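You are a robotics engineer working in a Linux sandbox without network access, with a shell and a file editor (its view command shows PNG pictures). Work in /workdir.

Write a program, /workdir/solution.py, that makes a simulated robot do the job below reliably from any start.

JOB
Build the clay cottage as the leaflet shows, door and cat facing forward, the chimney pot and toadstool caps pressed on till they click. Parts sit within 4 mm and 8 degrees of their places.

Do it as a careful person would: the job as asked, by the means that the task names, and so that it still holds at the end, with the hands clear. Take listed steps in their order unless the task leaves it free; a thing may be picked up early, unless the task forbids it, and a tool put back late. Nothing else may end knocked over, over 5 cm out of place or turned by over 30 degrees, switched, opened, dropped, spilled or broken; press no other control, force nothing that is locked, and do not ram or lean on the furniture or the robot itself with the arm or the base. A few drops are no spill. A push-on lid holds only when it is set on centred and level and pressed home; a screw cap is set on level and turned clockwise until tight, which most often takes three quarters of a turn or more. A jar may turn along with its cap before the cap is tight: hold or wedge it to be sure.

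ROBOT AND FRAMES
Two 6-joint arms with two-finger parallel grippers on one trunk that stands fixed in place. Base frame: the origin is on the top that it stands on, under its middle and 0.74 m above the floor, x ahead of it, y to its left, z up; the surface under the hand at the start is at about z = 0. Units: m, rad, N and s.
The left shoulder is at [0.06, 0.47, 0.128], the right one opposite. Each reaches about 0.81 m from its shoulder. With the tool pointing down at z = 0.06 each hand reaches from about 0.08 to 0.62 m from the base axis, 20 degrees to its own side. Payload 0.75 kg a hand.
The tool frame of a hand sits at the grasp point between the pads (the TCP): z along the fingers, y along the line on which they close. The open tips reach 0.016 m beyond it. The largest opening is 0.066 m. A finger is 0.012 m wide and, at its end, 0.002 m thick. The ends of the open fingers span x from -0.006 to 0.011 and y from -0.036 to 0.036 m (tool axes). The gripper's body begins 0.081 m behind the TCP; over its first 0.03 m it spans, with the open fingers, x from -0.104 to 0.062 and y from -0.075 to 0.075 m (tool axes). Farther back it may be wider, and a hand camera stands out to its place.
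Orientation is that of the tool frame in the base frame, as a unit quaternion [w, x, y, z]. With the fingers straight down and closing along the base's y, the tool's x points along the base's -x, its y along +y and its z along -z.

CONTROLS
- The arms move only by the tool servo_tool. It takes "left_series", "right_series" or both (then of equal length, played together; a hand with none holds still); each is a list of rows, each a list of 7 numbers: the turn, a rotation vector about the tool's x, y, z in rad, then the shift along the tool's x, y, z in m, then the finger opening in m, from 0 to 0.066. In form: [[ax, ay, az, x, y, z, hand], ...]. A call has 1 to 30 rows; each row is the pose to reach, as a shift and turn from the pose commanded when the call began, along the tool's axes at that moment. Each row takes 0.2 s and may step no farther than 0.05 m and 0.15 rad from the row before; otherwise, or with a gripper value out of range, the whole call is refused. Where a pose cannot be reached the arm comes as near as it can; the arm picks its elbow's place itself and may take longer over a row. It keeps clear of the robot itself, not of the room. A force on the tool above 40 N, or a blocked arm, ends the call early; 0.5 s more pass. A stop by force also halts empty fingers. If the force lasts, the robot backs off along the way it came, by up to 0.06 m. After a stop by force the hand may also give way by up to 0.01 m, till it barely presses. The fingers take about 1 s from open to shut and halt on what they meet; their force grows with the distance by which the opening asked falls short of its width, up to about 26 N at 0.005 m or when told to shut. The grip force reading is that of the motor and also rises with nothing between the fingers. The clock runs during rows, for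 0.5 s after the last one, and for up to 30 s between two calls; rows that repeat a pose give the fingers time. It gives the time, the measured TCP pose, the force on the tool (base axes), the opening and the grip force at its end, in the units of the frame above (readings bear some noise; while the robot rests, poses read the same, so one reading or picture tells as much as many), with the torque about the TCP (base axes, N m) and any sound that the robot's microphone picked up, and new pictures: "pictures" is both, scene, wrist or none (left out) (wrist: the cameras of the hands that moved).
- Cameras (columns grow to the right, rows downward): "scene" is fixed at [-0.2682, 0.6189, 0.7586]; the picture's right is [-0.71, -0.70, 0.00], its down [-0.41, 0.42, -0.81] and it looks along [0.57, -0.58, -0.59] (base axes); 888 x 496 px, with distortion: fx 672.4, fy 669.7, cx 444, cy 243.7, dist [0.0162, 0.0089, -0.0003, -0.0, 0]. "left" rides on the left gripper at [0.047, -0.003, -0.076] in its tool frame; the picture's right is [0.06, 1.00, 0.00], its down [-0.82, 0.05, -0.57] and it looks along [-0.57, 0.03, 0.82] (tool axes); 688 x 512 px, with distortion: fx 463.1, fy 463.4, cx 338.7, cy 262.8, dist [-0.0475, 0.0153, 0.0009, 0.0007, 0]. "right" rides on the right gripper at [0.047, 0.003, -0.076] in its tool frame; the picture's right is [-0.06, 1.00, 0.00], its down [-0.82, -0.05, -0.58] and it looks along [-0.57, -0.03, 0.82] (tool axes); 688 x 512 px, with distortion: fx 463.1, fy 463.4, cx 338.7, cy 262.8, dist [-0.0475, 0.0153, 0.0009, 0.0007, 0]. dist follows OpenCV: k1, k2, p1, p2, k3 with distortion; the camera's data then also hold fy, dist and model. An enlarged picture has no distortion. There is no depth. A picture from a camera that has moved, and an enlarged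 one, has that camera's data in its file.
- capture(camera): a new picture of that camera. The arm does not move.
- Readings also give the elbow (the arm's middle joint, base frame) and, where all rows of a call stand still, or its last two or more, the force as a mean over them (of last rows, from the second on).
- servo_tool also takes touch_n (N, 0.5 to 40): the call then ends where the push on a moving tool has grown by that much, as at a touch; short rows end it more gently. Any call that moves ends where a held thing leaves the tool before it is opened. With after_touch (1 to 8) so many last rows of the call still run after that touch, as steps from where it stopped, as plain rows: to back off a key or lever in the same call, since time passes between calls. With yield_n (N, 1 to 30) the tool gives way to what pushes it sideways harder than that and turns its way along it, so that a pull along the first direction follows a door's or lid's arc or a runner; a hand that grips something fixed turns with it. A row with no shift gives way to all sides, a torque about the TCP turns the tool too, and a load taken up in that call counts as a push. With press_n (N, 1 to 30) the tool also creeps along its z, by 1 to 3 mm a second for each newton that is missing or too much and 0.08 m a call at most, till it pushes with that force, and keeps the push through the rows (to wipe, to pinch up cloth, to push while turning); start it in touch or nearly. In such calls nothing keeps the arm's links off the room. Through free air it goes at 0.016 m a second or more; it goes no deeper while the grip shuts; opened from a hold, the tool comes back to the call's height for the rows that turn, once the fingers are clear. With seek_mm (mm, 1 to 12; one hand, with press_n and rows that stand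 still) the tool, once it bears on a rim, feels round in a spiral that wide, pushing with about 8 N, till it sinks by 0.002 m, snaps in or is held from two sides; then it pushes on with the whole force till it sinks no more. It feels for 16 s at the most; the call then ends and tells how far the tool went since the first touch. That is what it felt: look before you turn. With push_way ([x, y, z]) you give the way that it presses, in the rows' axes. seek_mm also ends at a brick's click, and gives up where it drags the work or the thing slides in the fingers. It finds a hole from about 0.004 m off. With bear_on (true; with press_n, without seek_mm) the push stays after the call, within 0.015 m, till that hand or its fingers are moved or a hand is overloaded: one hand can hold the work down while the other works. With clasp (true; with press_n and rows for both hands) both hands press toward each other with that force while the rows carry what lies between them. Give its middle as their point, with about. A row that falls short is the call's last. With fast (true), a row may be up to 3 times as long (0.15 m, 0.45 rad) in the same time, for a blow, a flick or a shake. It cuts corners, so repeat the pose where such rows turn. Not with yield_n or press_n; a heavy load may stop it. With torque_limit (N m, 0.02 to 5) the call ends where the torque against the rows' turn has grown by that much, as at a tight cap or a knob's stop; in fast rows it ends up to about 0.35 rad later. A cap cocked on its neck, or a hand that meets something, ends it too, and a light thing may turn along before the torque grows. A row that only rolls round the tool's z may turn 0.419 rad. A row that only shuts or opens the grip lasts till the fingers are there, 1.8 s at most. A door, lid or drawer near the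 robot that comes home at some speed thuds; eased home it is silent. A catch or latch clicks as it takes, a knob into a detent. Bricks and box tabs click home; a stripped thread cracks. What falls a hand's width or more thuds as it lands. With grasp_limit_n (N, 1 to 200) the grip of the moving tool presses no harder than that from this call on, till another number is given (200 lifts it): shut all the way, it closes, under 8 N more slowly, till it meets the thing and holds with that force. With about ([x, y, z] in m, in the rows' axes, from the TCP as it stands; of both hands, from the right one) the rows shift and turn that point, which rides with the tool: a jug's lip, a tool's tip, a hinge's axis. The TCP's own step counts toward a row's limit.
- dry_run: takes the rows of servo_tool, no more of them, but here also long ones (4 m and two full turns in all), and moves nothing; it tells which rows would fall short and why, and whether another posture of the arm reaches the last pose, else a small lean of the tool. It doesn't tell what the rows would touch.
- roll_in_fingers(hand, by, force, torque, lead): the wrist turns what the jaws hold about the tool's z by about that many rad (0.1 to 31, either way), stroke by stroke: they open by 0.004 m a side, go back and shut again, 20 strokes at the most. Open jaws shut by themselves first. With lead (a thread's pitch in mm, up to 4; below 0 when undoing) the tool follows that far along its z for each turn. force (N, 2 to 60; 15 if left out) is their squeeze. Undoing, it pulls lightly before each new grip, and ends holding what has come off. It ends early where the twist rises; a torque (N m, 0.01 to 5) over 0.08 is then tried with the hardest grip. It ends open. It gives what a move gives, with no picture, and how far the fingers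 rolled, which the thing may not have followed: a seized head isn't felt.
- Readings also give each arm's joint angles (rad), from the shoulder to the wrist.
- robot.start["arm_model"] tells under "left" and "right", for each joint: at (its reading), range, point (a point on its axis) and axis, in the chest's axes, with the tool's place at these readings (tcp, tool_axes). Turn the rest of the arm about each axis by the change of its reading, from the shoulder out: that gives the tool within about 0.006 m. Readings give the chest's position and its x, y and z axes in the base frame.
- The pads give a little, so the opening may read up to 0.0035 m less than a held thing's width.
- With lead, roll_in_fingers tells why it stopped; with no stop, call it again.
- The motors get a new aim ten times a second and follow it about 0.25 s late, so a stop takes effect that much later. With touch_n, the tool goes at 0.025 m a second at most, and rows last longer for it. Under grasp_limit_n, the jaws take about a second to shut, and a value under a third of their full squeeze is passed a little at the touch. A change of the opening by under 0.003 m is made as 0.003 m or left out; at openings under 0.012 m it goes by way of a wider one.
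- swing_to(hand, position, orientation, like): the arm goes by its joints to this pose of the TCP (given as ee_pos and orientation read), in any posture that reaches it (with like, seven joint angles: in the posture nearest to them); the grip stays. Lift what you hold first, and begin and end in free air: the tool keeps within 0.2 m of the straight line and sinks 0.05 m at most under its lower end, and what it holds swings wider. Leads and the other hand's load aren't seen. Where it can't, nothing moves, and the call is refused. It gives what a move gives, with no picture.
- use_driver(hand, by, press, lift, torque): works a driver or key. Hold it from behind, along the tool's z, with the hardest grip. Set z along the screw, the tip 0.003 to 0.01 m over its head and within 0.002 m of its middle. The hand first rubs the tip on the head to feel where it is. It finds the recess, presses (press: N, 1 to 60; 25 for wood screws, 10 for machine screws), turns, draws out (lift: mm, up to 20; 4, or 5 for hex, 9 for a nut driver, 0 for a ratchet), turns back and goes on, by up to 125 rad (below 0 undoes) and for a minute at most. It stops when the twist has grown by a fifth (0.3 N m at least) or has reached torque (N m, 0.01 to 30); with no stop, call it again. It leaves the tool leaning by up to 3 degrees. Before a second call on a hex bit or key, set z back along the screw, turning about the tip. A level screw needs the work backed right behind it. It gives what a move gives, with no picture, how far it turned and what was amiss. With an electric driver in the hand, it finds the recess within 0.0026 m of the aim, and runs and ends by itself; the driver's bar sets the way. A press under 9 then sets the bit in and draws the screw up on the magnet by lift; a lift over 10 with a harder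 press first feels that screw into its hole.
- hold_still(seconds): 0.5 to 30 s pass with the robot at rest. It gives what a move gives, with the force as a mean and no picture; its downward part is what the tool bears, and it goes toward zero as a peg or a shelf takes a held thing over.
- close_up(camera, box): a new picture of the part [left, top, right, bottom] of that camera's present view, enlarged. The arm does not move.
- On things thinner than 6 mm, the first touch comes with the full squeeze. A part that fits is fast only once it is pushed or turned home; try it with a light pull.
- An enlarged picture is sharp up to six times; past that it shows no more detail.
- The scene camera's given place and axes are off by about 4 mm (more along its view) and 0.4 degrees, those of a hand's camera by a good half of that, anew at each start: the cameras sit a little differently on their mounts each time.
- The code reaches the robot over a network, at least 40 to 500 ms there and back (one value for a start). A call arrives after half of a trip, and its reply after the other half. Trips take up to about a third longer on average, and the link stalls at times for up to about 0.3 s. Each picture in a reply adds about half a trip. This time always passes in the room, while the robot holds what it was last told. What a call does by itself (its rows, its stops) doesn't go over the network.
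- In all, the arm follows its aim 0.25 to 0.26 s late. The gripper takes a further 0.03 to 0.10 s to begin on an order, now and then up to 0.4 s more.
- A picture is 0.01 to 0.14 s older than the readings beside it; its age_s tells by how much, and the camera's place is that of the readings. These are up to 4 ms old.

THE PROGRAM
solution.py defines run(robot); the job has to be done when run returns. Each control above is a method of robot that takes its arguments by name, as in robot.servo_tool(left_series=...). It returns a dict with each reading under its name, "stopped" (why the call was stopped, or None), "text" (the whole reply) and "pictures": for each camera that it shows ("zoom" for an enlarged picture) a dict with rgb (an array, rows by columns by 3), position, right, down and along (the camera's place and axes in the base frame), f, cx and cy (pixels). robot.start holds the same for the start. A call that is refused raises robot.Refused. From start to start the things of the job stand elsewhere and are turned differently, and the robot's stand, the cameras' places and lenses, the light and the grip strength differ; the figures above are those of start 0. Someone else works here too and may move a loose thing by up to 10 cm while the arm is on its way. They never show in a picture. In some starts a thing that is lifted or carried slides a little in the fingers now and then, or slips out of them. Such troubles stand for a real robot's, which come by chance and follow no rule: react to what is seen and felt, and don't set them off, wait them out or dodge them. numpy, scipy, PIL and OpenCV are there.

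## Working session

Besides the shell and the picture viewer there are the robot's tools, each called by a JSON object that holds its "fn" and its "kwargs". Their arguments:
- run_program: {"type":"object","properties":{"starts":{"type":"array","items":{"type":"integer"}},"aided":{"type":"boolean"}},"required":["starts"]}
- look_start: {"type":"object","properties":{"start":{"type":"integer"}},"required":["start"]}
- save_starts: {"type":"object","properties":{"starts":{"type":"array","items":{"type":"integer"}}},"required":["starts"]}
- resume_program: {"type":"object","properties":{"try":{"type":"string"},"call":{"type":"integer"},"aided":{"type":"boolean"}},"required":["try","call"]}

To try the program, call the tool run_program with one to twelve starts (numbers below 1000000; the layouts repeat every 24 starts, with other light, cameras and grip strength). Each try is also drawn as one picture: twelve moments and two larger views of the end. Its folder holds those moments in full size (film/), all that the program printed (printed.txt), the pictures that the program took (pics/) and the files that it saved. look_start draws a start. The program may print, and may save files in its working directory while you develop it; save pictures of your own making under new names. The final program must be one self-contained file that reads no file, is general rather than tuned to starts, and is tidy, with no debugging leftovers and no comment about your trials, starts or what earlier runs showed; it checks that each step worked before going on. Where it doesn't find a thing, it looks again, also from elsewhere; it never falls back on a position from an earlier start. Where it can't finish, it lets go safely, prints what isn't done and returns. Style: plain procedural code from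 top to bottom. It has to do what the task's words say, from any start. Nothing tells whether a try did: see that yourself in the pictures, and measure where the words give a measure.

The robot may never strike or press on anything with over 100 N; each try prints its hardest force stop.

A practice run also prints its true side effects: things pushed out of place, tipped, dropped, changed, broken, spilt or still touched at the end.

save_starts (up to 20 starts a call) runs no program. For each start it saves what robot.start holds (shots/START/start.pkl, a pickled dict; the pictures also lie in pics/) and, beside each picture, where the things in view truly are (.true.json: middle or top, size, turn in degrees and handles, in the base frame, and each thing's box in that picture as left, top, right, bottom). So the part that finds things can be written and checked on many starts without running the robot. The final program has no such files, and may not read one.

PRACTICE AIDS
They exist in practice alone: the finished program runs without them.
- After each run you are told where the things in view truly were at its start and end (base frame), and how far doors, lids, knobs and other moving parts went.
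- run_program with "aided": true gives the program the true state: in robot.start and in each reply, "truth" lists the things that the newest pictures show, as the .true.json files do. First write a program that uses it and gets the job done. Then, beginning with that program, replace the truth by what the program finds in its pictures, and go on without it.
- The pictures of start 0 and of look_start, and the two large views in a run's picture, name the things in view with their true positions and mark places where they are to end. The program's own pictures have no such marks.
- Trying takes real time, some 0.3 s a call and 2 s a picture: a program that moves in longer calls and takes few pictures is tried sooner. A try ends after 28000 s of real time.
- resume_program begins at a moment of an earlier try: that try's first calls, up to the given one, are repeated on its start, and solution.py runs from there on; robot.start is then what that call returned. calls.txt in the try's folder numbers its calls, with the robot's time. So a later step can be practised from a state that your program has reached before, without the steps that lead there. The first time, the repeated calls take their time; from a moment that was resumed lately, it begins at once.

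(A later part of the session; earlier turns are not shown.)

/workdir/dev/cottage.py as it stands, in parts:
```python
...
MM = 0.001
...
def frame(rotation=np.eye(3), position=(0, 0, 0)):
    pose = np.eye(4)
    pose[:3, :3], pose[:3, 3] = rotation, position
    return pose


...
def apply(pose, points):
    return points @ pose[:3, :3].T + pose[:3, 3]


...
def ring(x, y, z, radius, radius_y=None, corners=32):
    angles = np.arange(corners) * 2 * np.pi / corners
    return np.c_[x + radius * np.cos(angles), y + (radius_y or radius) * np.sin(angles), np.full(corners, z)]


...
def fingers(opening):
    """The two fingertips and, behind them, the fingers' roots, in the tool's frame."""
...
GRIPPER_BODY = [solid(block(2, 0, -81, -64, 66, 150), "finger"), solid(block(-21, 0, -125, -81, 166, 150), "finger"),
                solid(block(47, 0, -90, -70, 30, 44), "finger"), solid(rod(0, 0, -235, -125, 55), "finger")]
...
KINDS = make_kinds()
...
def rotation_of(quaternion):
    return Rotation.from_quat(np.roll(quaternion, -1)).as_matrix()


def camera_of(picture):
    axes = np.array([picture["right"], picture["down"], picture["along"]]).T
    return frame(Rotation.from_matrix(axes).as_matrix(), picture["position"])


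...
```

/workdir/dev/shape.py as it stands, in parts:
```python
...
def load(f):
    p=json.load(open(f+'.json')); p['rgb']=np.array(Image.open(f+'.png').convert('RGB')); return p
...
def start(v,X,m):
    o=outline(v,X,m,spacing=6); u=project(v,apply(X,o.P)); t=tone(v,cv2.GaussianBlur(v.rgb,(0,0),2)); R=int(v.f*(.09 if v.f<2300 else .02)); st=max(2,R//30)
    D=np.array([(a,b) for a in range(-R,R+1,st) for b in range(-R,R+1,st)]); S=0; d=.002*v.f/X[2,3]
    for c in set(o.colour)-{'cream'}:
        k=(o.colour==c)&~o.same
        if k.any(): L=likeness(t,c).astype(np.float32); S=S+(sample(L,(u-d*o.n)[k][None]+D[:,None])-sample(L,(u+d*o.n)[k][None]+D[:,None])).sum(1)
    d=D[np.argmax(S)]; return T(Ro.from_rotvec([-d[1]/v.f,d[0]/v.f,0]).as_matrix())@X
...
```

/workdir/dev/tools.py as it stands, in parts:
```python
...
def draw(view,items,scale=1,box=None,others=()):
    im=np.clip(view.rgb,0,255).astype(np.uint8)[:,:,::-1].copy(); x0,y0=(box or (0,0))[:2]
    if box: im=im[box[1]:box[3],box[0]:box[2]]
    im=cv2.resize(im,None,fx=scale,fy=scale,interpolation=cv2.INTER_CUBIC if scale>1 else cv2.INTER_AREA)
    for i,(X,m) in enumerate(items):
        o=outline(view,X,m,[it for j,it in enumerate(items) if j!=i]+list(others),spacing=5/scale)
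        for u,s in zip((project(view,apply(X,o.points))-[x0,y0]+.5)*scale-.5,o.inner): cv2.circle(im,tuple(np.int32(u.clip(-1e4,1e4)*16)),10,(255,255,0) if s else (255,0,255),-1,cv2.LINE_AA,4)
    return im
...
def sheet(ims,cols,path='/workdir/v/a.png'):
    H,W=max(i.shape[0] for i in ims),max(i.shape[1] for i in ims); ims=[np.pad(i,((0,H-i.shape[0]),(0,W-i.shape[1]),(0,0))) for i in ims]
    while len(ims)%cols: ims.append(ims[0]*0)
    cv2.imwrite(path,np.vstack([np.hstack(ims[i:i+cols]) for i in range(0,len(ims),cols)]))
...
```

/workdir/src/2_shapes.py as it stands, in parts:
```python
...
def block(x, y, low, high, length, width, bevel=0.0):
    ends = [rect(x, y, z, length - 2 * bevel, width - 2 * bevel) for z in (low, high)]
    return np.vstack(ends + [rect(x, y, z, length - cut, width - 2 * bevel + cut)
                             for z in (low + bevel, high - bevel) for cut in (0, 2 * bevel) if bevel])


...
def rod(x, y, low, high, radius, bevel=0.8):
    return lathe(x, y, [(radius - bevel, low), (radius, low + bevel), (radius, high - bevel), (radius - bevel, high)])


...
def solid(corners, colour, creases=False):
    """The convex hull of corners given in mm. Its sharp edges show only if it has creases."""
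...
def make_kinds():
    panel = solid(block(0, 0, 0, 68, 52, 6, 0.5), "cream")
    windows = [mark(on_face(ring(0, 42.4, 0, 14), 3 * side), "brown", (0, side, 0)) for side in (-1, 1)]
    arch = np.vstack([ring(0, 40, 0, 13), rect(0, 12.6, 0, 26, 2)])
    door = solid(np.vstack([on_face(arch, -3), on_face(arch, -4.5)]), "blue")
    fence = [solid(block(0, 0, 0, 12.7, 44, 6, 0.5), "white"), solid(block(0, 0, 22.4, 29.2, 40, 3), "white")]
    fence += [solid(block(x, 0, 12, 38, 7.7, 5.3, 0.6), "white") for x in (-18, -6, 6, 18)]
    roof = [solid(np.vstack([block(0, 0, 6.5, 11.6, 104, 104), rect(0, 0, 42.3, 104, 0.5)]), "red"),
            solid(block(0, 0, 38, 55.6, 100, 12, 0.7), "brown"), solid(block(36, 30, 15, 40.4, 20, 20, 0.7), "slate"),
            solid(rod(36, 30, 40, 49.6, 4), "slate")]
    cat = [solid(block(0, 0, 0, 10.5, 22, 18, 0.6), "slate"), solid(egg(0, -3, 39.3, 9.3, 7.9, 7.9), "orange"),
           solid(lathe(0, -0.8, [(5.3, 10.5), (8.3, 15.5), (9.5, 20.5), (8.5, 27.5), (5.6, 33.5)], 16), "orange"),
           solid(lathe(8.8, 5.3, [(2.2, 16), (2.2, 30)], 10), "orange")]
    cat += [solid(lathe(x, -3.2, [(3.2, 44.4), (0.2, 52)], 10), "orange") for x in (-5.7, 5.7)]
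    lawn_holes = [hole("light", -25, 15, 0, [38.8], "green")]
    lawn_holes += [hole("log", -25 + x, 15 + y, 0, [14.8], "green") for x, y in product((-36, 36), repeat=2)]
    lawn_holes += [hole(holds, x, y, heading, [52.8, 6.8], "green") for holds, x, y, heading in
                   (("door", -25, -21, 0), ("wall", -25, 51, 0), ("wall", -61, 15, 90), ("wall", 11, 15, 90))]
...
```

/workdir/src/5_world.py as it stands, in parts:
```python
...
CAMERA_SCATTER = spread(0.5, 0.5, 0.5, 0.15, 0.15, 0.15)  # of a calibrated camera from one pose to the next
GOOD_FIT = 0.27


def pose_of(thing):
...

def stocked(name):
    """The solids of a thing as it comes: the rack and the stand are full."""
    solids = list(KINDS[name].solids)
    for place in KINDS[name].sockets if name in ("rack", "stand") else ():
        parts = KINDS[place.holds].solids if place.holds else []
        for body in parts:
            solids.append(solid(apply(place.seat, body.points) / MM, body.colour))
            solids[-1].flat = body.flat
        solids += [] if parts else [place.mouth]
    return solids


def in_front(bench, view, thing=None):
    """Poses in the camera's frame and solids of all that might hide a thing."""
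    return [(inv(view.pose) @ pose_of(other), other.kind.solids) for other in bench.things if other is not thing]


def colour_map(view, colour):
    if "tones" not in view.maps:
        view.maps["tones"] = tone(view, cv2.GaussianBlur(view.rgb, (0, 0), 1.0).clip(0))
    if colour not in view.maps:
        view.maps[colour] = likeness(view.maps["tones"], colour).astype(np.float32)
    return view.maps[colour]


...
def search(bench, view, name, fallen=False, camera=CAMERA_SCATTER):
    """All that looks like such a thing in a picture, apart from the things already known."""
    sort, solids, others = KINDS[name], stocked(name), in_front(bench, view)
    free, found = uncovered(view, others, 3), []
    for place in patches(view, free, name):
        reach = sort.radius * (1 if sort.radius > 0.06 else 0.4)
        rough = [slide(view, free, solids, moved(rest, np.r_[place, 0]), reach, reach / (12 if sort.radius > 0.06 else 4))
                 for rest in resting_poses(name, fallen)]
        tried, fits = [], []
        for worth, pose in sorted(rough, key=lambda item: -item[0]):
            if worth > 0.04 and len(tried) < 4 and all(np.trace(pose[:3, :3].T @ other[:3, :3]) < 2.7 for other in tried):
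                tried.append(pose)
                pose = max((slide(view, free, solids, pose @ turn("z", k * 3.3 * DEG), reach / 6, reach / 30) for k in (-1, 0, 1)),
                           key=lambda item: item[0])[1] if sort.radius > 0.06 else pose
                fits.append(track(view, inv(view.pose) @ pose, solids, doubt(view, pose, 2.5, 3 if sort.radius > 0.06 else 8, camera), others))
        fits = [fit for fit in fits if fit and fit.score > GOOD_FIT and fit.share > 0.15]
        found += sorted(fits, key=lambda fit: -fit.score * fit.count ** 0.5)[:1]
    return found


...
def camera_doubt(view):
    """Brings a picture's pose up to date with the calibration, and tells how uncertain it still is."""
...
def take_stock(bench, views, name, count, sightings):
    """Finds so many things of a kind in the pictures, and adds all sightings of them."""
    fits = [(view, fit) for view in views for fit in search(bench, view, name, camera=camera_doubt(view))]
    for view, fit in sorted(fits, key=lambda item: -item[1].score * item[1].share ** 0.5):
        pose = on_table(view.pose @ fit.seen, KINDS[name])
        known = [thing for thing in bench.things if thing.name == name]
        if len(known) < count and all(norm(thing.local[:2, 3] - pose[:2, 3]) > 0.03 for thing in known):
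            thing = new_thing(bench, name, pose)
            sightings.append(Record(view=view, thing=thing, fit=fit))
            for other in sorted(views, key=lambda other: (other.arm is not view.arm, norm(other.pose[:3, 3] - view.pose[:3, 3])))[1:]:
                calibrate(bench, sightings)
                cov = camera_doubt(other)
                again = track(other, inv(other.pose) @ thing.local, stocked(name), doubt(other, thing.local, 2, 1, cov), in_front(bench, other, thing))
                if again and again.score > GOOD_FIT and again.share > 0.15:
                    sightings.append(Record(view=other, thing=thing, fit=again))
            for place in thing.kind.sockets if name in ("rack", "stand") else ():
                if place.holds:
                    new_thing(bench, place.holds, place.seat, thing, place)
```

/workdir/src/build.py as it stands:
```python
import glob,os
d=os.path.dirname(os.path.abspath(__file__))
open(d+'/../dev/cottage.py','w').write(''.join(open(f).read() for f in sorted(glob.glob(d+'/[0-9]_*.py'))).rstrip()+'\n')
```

```bash
cd /workdir/src; python3 - <<'E'
s=open('2_shapes.py').read()
s=s.replace('''solid(rod(36, 30, 40, 49.6, 4), "slate")]''','''solid(rod(36, 30, 40, 49.6, 4), "slate"), solid(block(0, 0, 0, 7, 58, 58), "red")]''')
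open('2_shapes.py','w').write(s)
E
python3 build.py; export OMP_NUM_THREADS=1 OPENBLAS_NUM_THREADS=1; (python3 /tmp/t1.py 3 5 > /tmp/o1 &  python3 /tmp/t1.py 7 11 16 0 > /tmp/o2; wait); cat /tmp/o1 /tmp/o2 | cut -c1-170
```

```text
start 3 [2.73 7.5  2.68 6.65 1.61 1.32 1.25 1.1  1.03 1.98]
  lawn    [ 294.84 -106.83    8.  ] 173.1 (array([-0.16,  3.17,  0.  ]), -7.0) 0.68/1 0.60/1 0.60/2 0.56/0 0.71/1 0.48/3 0.54/2 0.52/2 0.51/1
  rack    [264.13 143.02   8.  ] 0.4  0.45/2 0.48/2 0.44/3 0.43/2 0.41/2
  stand   [ 272.07 -337.4     8.  ] 0.4  0.53/1 0.47/2
  roof    [379.76  75.12  27.8 ] -99.7 (array([-0.24,  3.12, -0.2 ]), -100.0) 0.62/3 0.64/2 0.62/1 0.64/2 0.61/4 0.65/3
  leaflet [583.99 -57.54 132.33] -6.7  0.73/2 0.62/1 0.68/1
  cap     [ 430.09 -231.24    8.35] 5.4  0.52/1 0.36/1 0.54/1 0.44/1 0.50/1
  cap     [ 200.43 -241.17    8.35] 13.3  0.48/1 0.39/1 0.36/0 0.46/1
  cat     [  62.43 -250.16   26.  ] -126.8 (array([1.43, 1.84, 0.  ]), -126.0) 0.42/0 0.38/0
  pot     [179.08  31.01   9.4 ] -41.8 (array([-0.92,  1.01,  0.4 ]), 137.0) 0.65/1 0.60/0 0.64/1 0.58/1 0.68/1
  light   [421.86 268.64  18.  ] 3.7 (array([-1.14,  4.64,  0.  ]), 67.0) 0.58/1 0.59/1 0.47/0 0.42/0
  stem    [ 448.37 -389.6    23.  ] 7.3 (array([1.37, 2.4 , 0.  ]), 143.0) 0.42/0
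  stem    [ 356.23 -253.47   23.  ] -4.5 (array([1.23, 2.53, 0.  ]), -140.0) 0.47/0 0.37/0 0.30/0
  left [ -8.63   7.71 -18.47  52.64  29.89 -32.43] [2.14 2.57 3.67 1.76 2.47 3.18] [-0.12  0.19  0.33  2.44  0.21  2.16] [ 0.28 -0.07 -0.31  1.55 -1.85 -0.18]
  right [ 9.59  2.71 -2.92 -8.63 -7.68 38.87] [1.82 2.07 2.62 1.3  2.04 2.16] [-0.69  2.02  1.53 -1.59  1.87 -0.08] [-0.04 -0.1  -0.22  0.1   2.16  0.4 ]
start 5 [1.98 6.96 3.28 7.11 1.45 1.37 1.47 1.27 1.02 1.17]
  lawn    [ 181.58 -153.49    8.  ] 0.0 (array([3.58, 1.51, 0.  ]), 180.0) 0.62/2 0.53/1 0.55/1 0.61/2 0.66/1 0.58/1 0.55/2 0.51/1
  rack    [218.48 142.46   8.  ] 0.2  0.38/4 0.41/2 0.34/2 0.39/2 0.41/1
  stand   [ 224.27 -337.88    8.  ] 0.2  0.49/1 0.39/1
  roof    [360.09 114.91  27.8 ] 50.6 (array([ 3.09,  3.91, -0.2 ]), 50.0) 0.65/2 0.55/1 0.52/3 0.61/3 0.62/2 0.61/3
  leaflet [ 561.65 -107.53  132.33] -2.5  0.65/1 0.58/1 0.66/2
  cap     [403.62 -69.69   8.35] 11.6  0.64/0 0.50/0 0.42/0 0.46/0 0.47/1 0.39/0
  cap     [ 313.11 -354.75    8.35] -2.7  0.59/1 0.34/0 0.44/0
  cat     [ 298.87 -306.76   26.  ] 176.8 (array([3.87, 1.24, 0.  ]), 174.0) 0.49/1 0.46/1
  pot     [102.56  -3.6    9.4 ] -19.3  0.61/2 0.60/1 0.56/0 0.61/1 0.57/1 0.49/1
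  light   [64.43 72.64 18.  ] -0.4 (array([3.43, 2.64, 0.  ]), 24.0) 0.39/0 0.34/0 0.39/0 0.34/0
  stem    [ 146.31 -267.65   23.  ] -10.7 (array([3.31, 1.35, 0.  ]), -105.0) 0.47/1 0.40/0
  left [  0.63   4.84 -12.37  12.09  -1.31 -43.89] [2.12 2.73 3.72 1.79 2.53 3.28] [ 0.77 -1.35  1.9   3.99  5.77  0.71] [ 0.08  0.21 -0.22  2.37  1.27  0.05]
  right [ -8.12  -2.16  -2.64  31.32 -10.79 -54.23] [1.96 1.98 2.49 1.33 1.9  2.27] [-0.06 -1.17 -1.7  -2.06 -2.47  1.19] [ 0.   -0.08 -0.01 -1.68  0.16  0.06]
start 7 [2.41 8.18 3.4  5.2  1.42 1.17 1.66 1.26 1.1  2.23]
  lawn    [ 285.5  -112.26    8.  ] -89.9 (array([-0.5 , -3.26,  0.  ]), -89.0) 0.62/0 0.60/1 0.59/1 0.49/0 0.62/1 0.63/1 0.43/4 0.51/1 0.57/1 0.52/1
  rack    [269.32 136.99   8.  ] -0.9  0.41/2 0.41/2 0.42/2 0.48/2 0.37/2
  stand   [ 266.13 -343.34    8.  ] -0.9  0.52/2 0.47/1
  roof    [390.35  84.02  27.8 ] -83.6 (array([ 3.35, -4.98, -0.2 ]), -83.0) 0.63/4 0.59/1 0.64/4 0.55/2 0.57/1 0.68/1
  leaflet [ 606.87 -113.08  132.33] -1.0  0.65/2 0.62/1 0.66/2
  cap     [ 162.17 -338.8     8.35] -15.1  0.41/1 0.42/0
  cap     [ 394.67 -448.49    8.35] 2.5 (array([-6.33, -5.49, -0.65]), 150.0) 0.60/0 0.35/0
  cat     [ 440.55 -103.65   26.  ] -179.3 (array([ 0.55, -6.65,  0.  ]), -175.0) 0.46/1 0.39/0 0.50/0 0.38/1 0.38/1
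  pot     [ 399.12 -220.29    9.4 ] -128.8 (array([-1.88, -5.29,  0.4 ]), -127.0) 0.59/1 0.57/0 0.38/0 0.45/0 0.48/1 0.56/0
  light   [497.29 152.57  18.  ] 5.3 (array([ 4.29, -6.43,  0.  ]), 115.0) 0.53/2 0.43/1 0.43/1 0.49/1 0.46/0
  stem    [ 425.61 -269.16   23.  ] -14.8 (array([-3.39, -6.16,  0.  ]), 114.0) 0.39/1 0.32/0 0.28/0
  stem    [ 318.71 -450.48   23.  ] 0.3 (array([-6.29, -6.48,  0.  ]), -18.0) 0.33/0
  left [  5.73  -6.87  -1.26 -44.49 -22.58  -8.87] [2.11 2.61 3.72 1.66 2.59 3.25] [ 1.66 -0.33  3.88  4.11  4.03  0.21] [-0.04  0.02 -0.14  0.97  0.25  0.03]
  right [ -8.98  -1.47   5.02 -17.01  24.3   -0.95] [1.89 2.09 2.69 1.31 2.06 2.16] [-1.11  0.84 -2.34 -1.36  0.56  2.28] [-0.17 -0.44 -0.37 -0.32  1.94  0.28]
start 11 [2.58 7.27 3.94 5.11 1.5  1.17 0.92 0.74 0.79 1.76]
  lawn    [ 303.58 -113.56    8.  ] 104.5 (array([-1.42,  2.44,  0.  ]), 104.0) 0.68/2 0.58/5 0.63/1 0.62/2 0.67/1 0.48/2 0.57/1 0.53/2 0.52/1
  rack    [213.57 141.89   8.  ] 0.3  0.42/3 0.44/1 0.37/4 0.41/3 0.32/3
  stand   [ 219.46 -337.86    8.  ] 0.3  0.51/2 0.54/1 0.49/1
  roof    [397.97 156.62  27.8 ] 178.1 (array([-1.03,  2.62, -0.2 ]), 178.0) 0.70/1 0.65/2 0.64/4 0.63/5 0.59/2 0.59/3
  leaflet [ 560.75 -173.08  132.33] -1.3  0.67/1 0.67/2 0.71/5
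  cap     [ 488.91 -466.78    8.35] -12.7  0.54/1
  cap     [  88.12 -203.67    8.35] -10.3  0.51/1 0.37/0 0.59/1
  cat     [ 404.04 -497.36   26.  ] 161.4 (array([0.04, 1.64, 0.  ]), 160.0) 0.43/0
  pot     [  88.64 -302.15    9.4 ] -134.9 (array([-0.36,  0.85,  0.4 ]), 45.0) 0.66/0
  light   [ 51.07 265.61  18.  ] 4.0 (array([-2.93,  1.61,  0.  ]), 78.0) 0.56/1 0.48/1
  stem    [ 326.47 -354.36   23.  ] -8.9 (array([-0.53,  2.64,  0.  ]), 135.0) 0.42/1 0.39/1
  stem    [ 157.25 -198.85   23.  ] 4.8 (array([-0.75,  1.15,  0.  ]), 3.0) 0.35/1 0.32/1
  left [ 24.04  -8.55  -4.8  -45.93  28.27 -24.66] [2.46 3.03 4.22 2.03 2.79 3.63] [-0.75 -4.62  1.12  0.16  0.76  0.39] [ 0.34 -0.02 -0.19  0.64 -0.74 -0.01]
  right [-9.81 -2.69 -2.36 37.2  12.23  5.07] [2.15 2.13 2.67 1.42 2.11 2.54] [-1.05 -0.34  5.69 -0.89  2.71  2.69] [-0.21  0.17  0.01 -1.04  2.9   0.53]
start 16 [2.35 7.41 2.29 5.19 1.54 1.12 1.76 1.03 1.07 2.1 ]
  lawn    [ 267.75 -151.95    8.01] 145.4 (array([6.75, 5.05, 0.01]), 145.0) 0.60/3 0.66/2 0.67/1 0.62/2 0.72/0 0.71/2 0.45/2 0.48/5 0.56/1
  rack    [271.07  96.87   8.  ] 0.4  0.45/3 0.44/2 0.44/1 0.39/5 0.38/1 0.32/2
  stand   [ 277.86 -384.91    8.  ] 0.4  0.49/1
  roof    [380.68 248.67  27.8 ] 61.1 (array([ 1.68,  5.67, -0.2 ]), 61.0) 0.66/2 0.64/3 0.64/3
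  leaflet [ 606.77 -187.45  132.33] -0.3  0.60/2 0.64/2 0.63/3 0.33/1
  cap     [ 190.76 -312.21    8.35] -12.4  0.50/1 0.41/0
  cap     [ 388.92 -530.81    8.35] -7.7  0.47/0
  cat     [ 445.49 -162.49   26.  ] -79.8 (array([8.49, 7.51, 0.  ]), -85.0) 0.40/1 0.37/1 0.37/0 0.28/0 0.35/1 0.33/0
  pot     [ 447.94 -255.16    9.4 ] -156.6  0.65/1 0.63/1 0.72/1 0.53/1
  light   [433.85 137.69  18.  ] 2.4 (array([5.85, 7.69, 0.  ]), -36.0) 0.50/0 0.40/1 0.43/1 0.49/1 0.43/1 0.46/3
  stem    [448.08 -76.54  23.  ] -6.8 (array([7.08, 7.46, 0.  ]), 175.0) 0.47/0 0.38/1 0.40/1
  stem    [ 226.95 -476.27   23.  ] 1.8 (array([8.95, 3.73, 0.  ]), -46.0) 0.39/0
  left [ 12.58  -8.8    3.67 -11.62  -8.47 -47.3 ] [2.49 3.2  4.64 1.98 3.03 3.57] [-0.04  0.38  0.21 -1.23  1.82  3.35] [ 0.28 -0.02 -0.13  1.03 -1.31 -0.15]
  right [-17.32  -4.51   1.01  70.15 -44.71   9.21] [2.28 2.12 2.5  1.56 2.19 2.73] [-0.21  0.29 -3.75 -1.69  5.76  3.52] [-0.52  0.16  0.05 -1.44  4.99  0.73]
start 0 [2.54 8.57 2.49 5.38 2.09 1.36 2.02 1.41 1.23 2.29]
  lawn    [ 153.34 -128.69    8.  ] 13.4 (array([-8.66,  2.31,  0.  ]), 13.0) 0.70/2 0.64/1 0.63/1 0.61/2 0.68/1 0.75/1 0.39/3
  rack    [206.71  95.08   8.  ] 0.3  0.43/2 0.43/1 0.34/3 0.32/3 0.29/4
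  stand   [ 212.22 -386.69    8.  ] 0.3  0.47/1 0.43/1
  roof    [373.75  76.76  27.8 ] -68.2 (array([-9.25,  5.76, -0.2 ]), -69.0) 0.67/2 0.73/2 0.54/1 0.54/5 0.51/2 0.49/4 0.52/2
  leaflet [ 548.22 -149.65  132.33] 0.2  0.70/1 0.57/2 0.58/2
  cap     [ 380.07 -233.47    8.35] -19.8  0.58/1 0.42/1 0.44/0 0.47/0 0.47/1 0.36/1
  cap     [ 324.42 -345.82    8.35] 0.8  0.60/1 0.36/1
  cat     [ 320.24 -234.72   26.  ] 110.9 (array([-8.76,  3.28,  0.  ]), 105.0) 0.53/2 0.40/2 0.46/1 0.34/0 0.38/1
  pot     [ 412.91 -169.02    9.4 ] 26.3  0.73/0 0.63/0 0.71/0 0.61/1 0.63/0 0.31/1 0.44/2
  light   [130.29  24.09  18.  ] -0.9 (array([-9.71,  4.09,  0.  ]), 72.0) 0.58/0 0.28/1 0.45/1 0.38/0 0.28/1
  stem    [ 383.73 -387.49   23.  ] -22.0 (array([-8.27,  3.51,  0.  ]), 164.0) 0.49/1
  stem    [ 212.99 -256.19   23.  ] 6.8 (array([-8.01,  3.81,  0.  ]), 39.0) 0.43/1 0.42/1 0.36/1 0.29/1
  left [-6.74 -1.68  0.63 64.11 55.35 71.84] [2.42 3.13 4.44 2.   3.19 3.83] [1.32 1.32 7.04 3.46 2.21 1.8 ] [ 0.14 -0.14 -0.31  1.19  0.26  0.05]
  right [-6.83 -4.03  4.57 35.52 36.75  7.8 ] [1.86 1.81 2.24 1.24 1.76 1.93] [-0.22 -1.1   0.34  3.92  1.48  4.7 ] [-0.11  0.2  -0.08 -2.11  3.71  0.64]
```

```bash
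cd /workdir/src; python3 - <<'E'
s=open('5_world.py').read()
old=s[s.index("def stocked(name):"):s.index("def in_front(")]
new='''def stocked(name):
    """The solids of a thing as it comes: the rack and the stand are full."""
    solids = list(KINDS[name].solids)
    for place in KINDS[name].sockets:
        parts = KINDS[place.holds].solids if place.holds and name in STORES else []
        for body in parts:
            solids.append(solid(apply(place.seat, body.points) / MM, body.colour))
            solids[-1].flat = body.flat
        solids += [place.mouth] if place.mouth and not parts else []
    return solids


'''
s=s.replace(old,new).replace('GOOD_FIT = 0.27\n','GOOD_FIT = 0.27\nSTORES = ("rack", "stand")\n').replace('if name in ("rack", "stand") else ()','if name in STORES else ()')
s=s.replace('''    fits = [(view, fit) for view in views for fit in search(bench, view, name, camera=camera_doubt(view))]
''','''    fits = []
    for view in sorted(views, key=lambda view: -colour_map(view, KINDS[name].colour).sum()):
        fits += [(view, fit) for fit in search(bench, view, name, camera=camera_doubt(view))]
        if count == 1 and any(fit.score > 0.42 and fit.share > 0.5 for _, fit in fits):
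            break
''')
open('5_world.py','w').write(s)
E
python3 build.py; export OMP_NUM_THREADS=1 OPENBLAS_NUM_THREADS=1; python3 /tmp/t1.py 3 5 | grep -E "start|lawn|stem"|cut -c1-170
```

```text
start 3 [0.72 1.55 1.24 1.87 1.64 1.39 1.18 0.88 0.89 2.05]
  lawn    [ 294.85 -107.05    8.  ] -6.9 (array([-0.15,  2.95,  0.  ]), -7.0) 0.68/2 0.71/1 0.73/1 0.75/1 0.76/1 0.36/3 0.60/3 0.63/2
  stem    [ 448.38 -389.68   23.  ] 7.4 (array([1.38, 2.32, 0.  ]), 143.0) 0.42/0
  stem    [ 356.24 -253.55   23.  ] -6.7 (array([1.24, 2.45, 0.  ]), -140.0) 0.47/0 0.37/0 0.30/0
start 5 [0.67 7.06 1.53 2.98 1.47 1.45 1.23 0.98 1.   1.12]
  lawn    [ 181.73 -153.45    8.  ] -180.0 (array([3.73, 1.55, 0.  ]), 180.0) 0.68/1 0.60/1 0.66/1 0.69/0 0.73/1 0.55/2 0.51/2
  stem    [ 146.26 -267.82   23.  ] 9.3 (array([3.26, 1.18, 0.  ]), -105.0) 0.45/1 0.39/0
```

View /workdir/v/a.png

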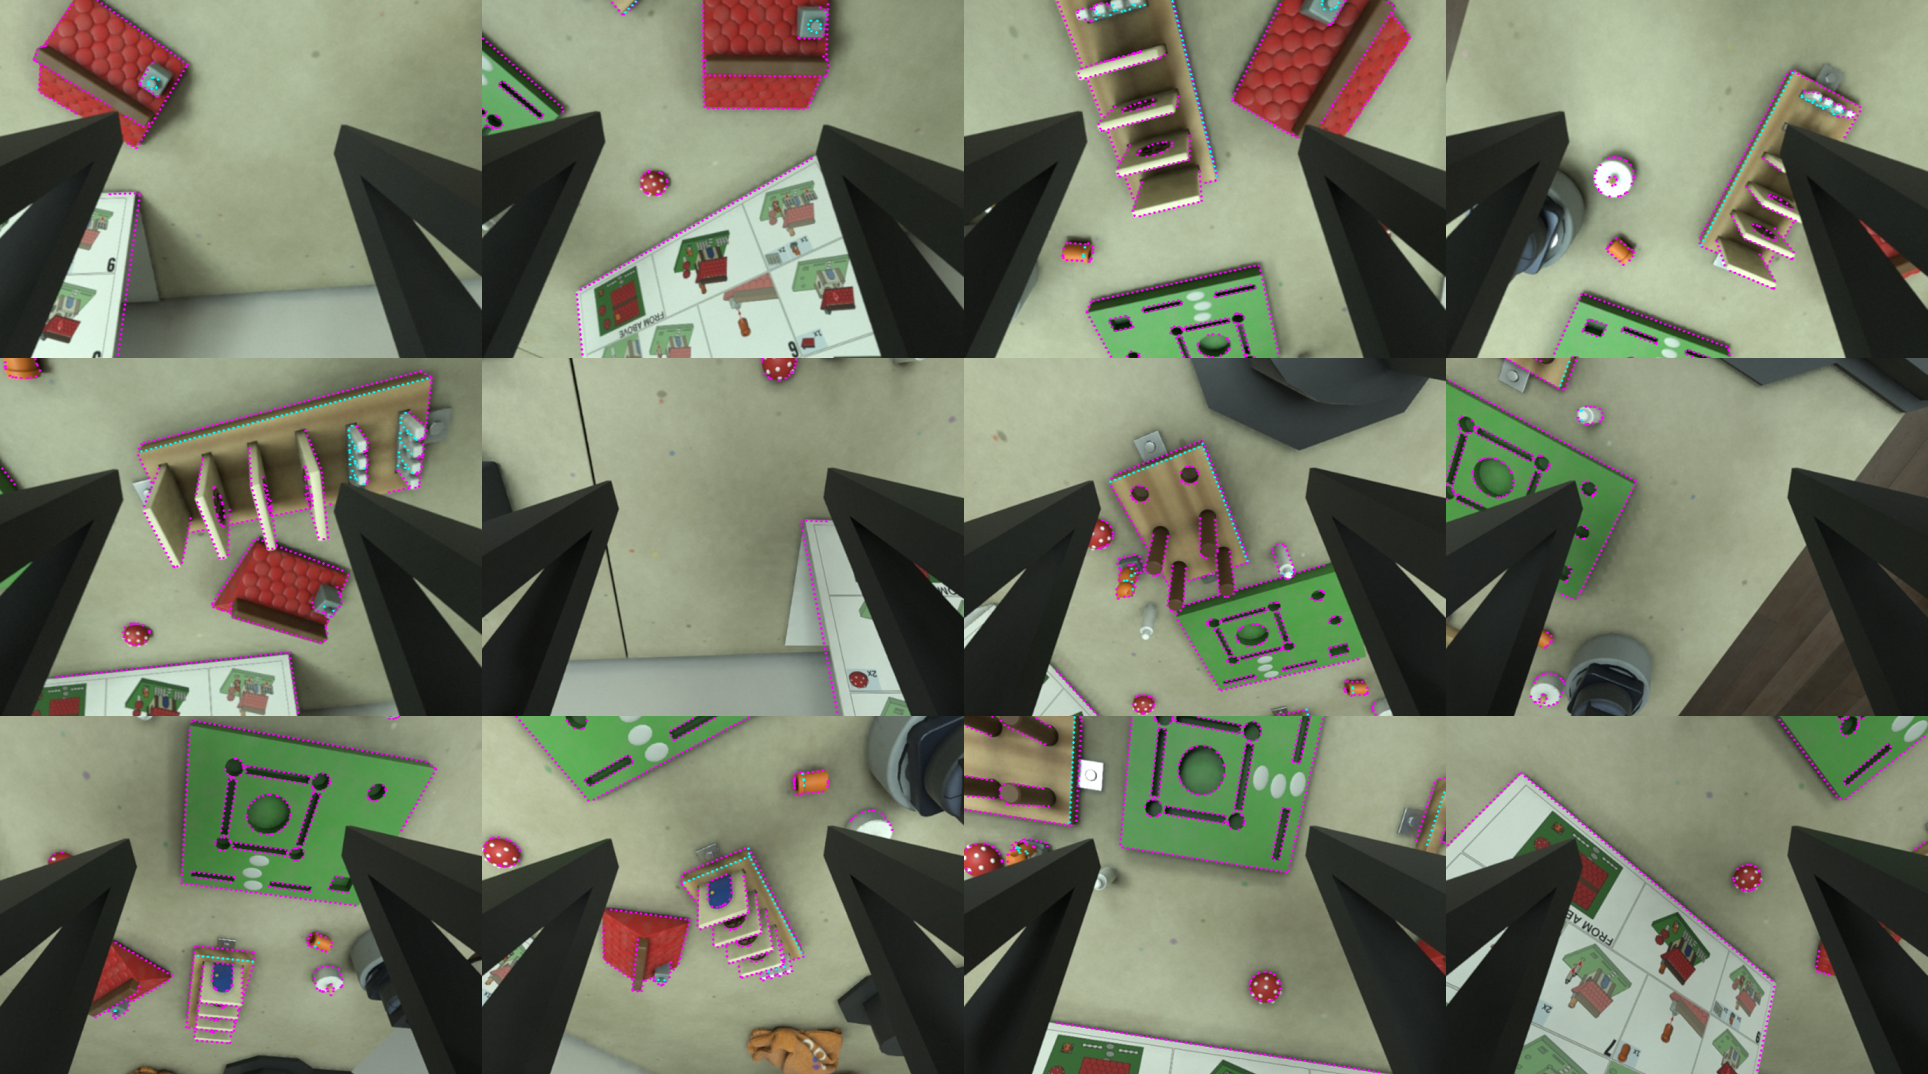

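```bash
cd /workdir; cat > /tmp/t2.py <<'E'
import sys; sys.path.insert(0,'/workdir/dev')
from tools import *
ims=[]
fixed=[solid(rod(0,0,0,40,48),'x'),solid(np.vstack([ring(0,0,40,36),ring(-110,0,330,36)]),'x')]+[solid(rod(60,y,0,20,105),'x') for y in(-470,470)]+[solid(rod(60,y,20,160,70),'x') for y in(-470,470)]
for n in (0,3,6,8,13,19):
    st=pickle.load(open(f'/workdir/shots/{n}/start.pkl','rb')); p=st['pictures']['scene']
    v=Record(rgb=(255*(p['rgb']/255)**.6).astype(np.float32),focal=p['f'],centre=np.array([p['cx'],p['cy']]),pose=camera_of(p),free=np.ones(p['rgb'].shape[:2],np.float32))
    items=[(inv(v.pose),fixed)]+[(inv(v.pose)@frame(rotation_of(st[s+'_orientation']),st[s+'_ee_pos']),GRIPPER_BODY+fingers(.066)) for s in('left','right')]
    ims.append(draw(v,items))
sheet(ims,2)
E
python3 /tmp/t2.py
```

```text
(no output)
```

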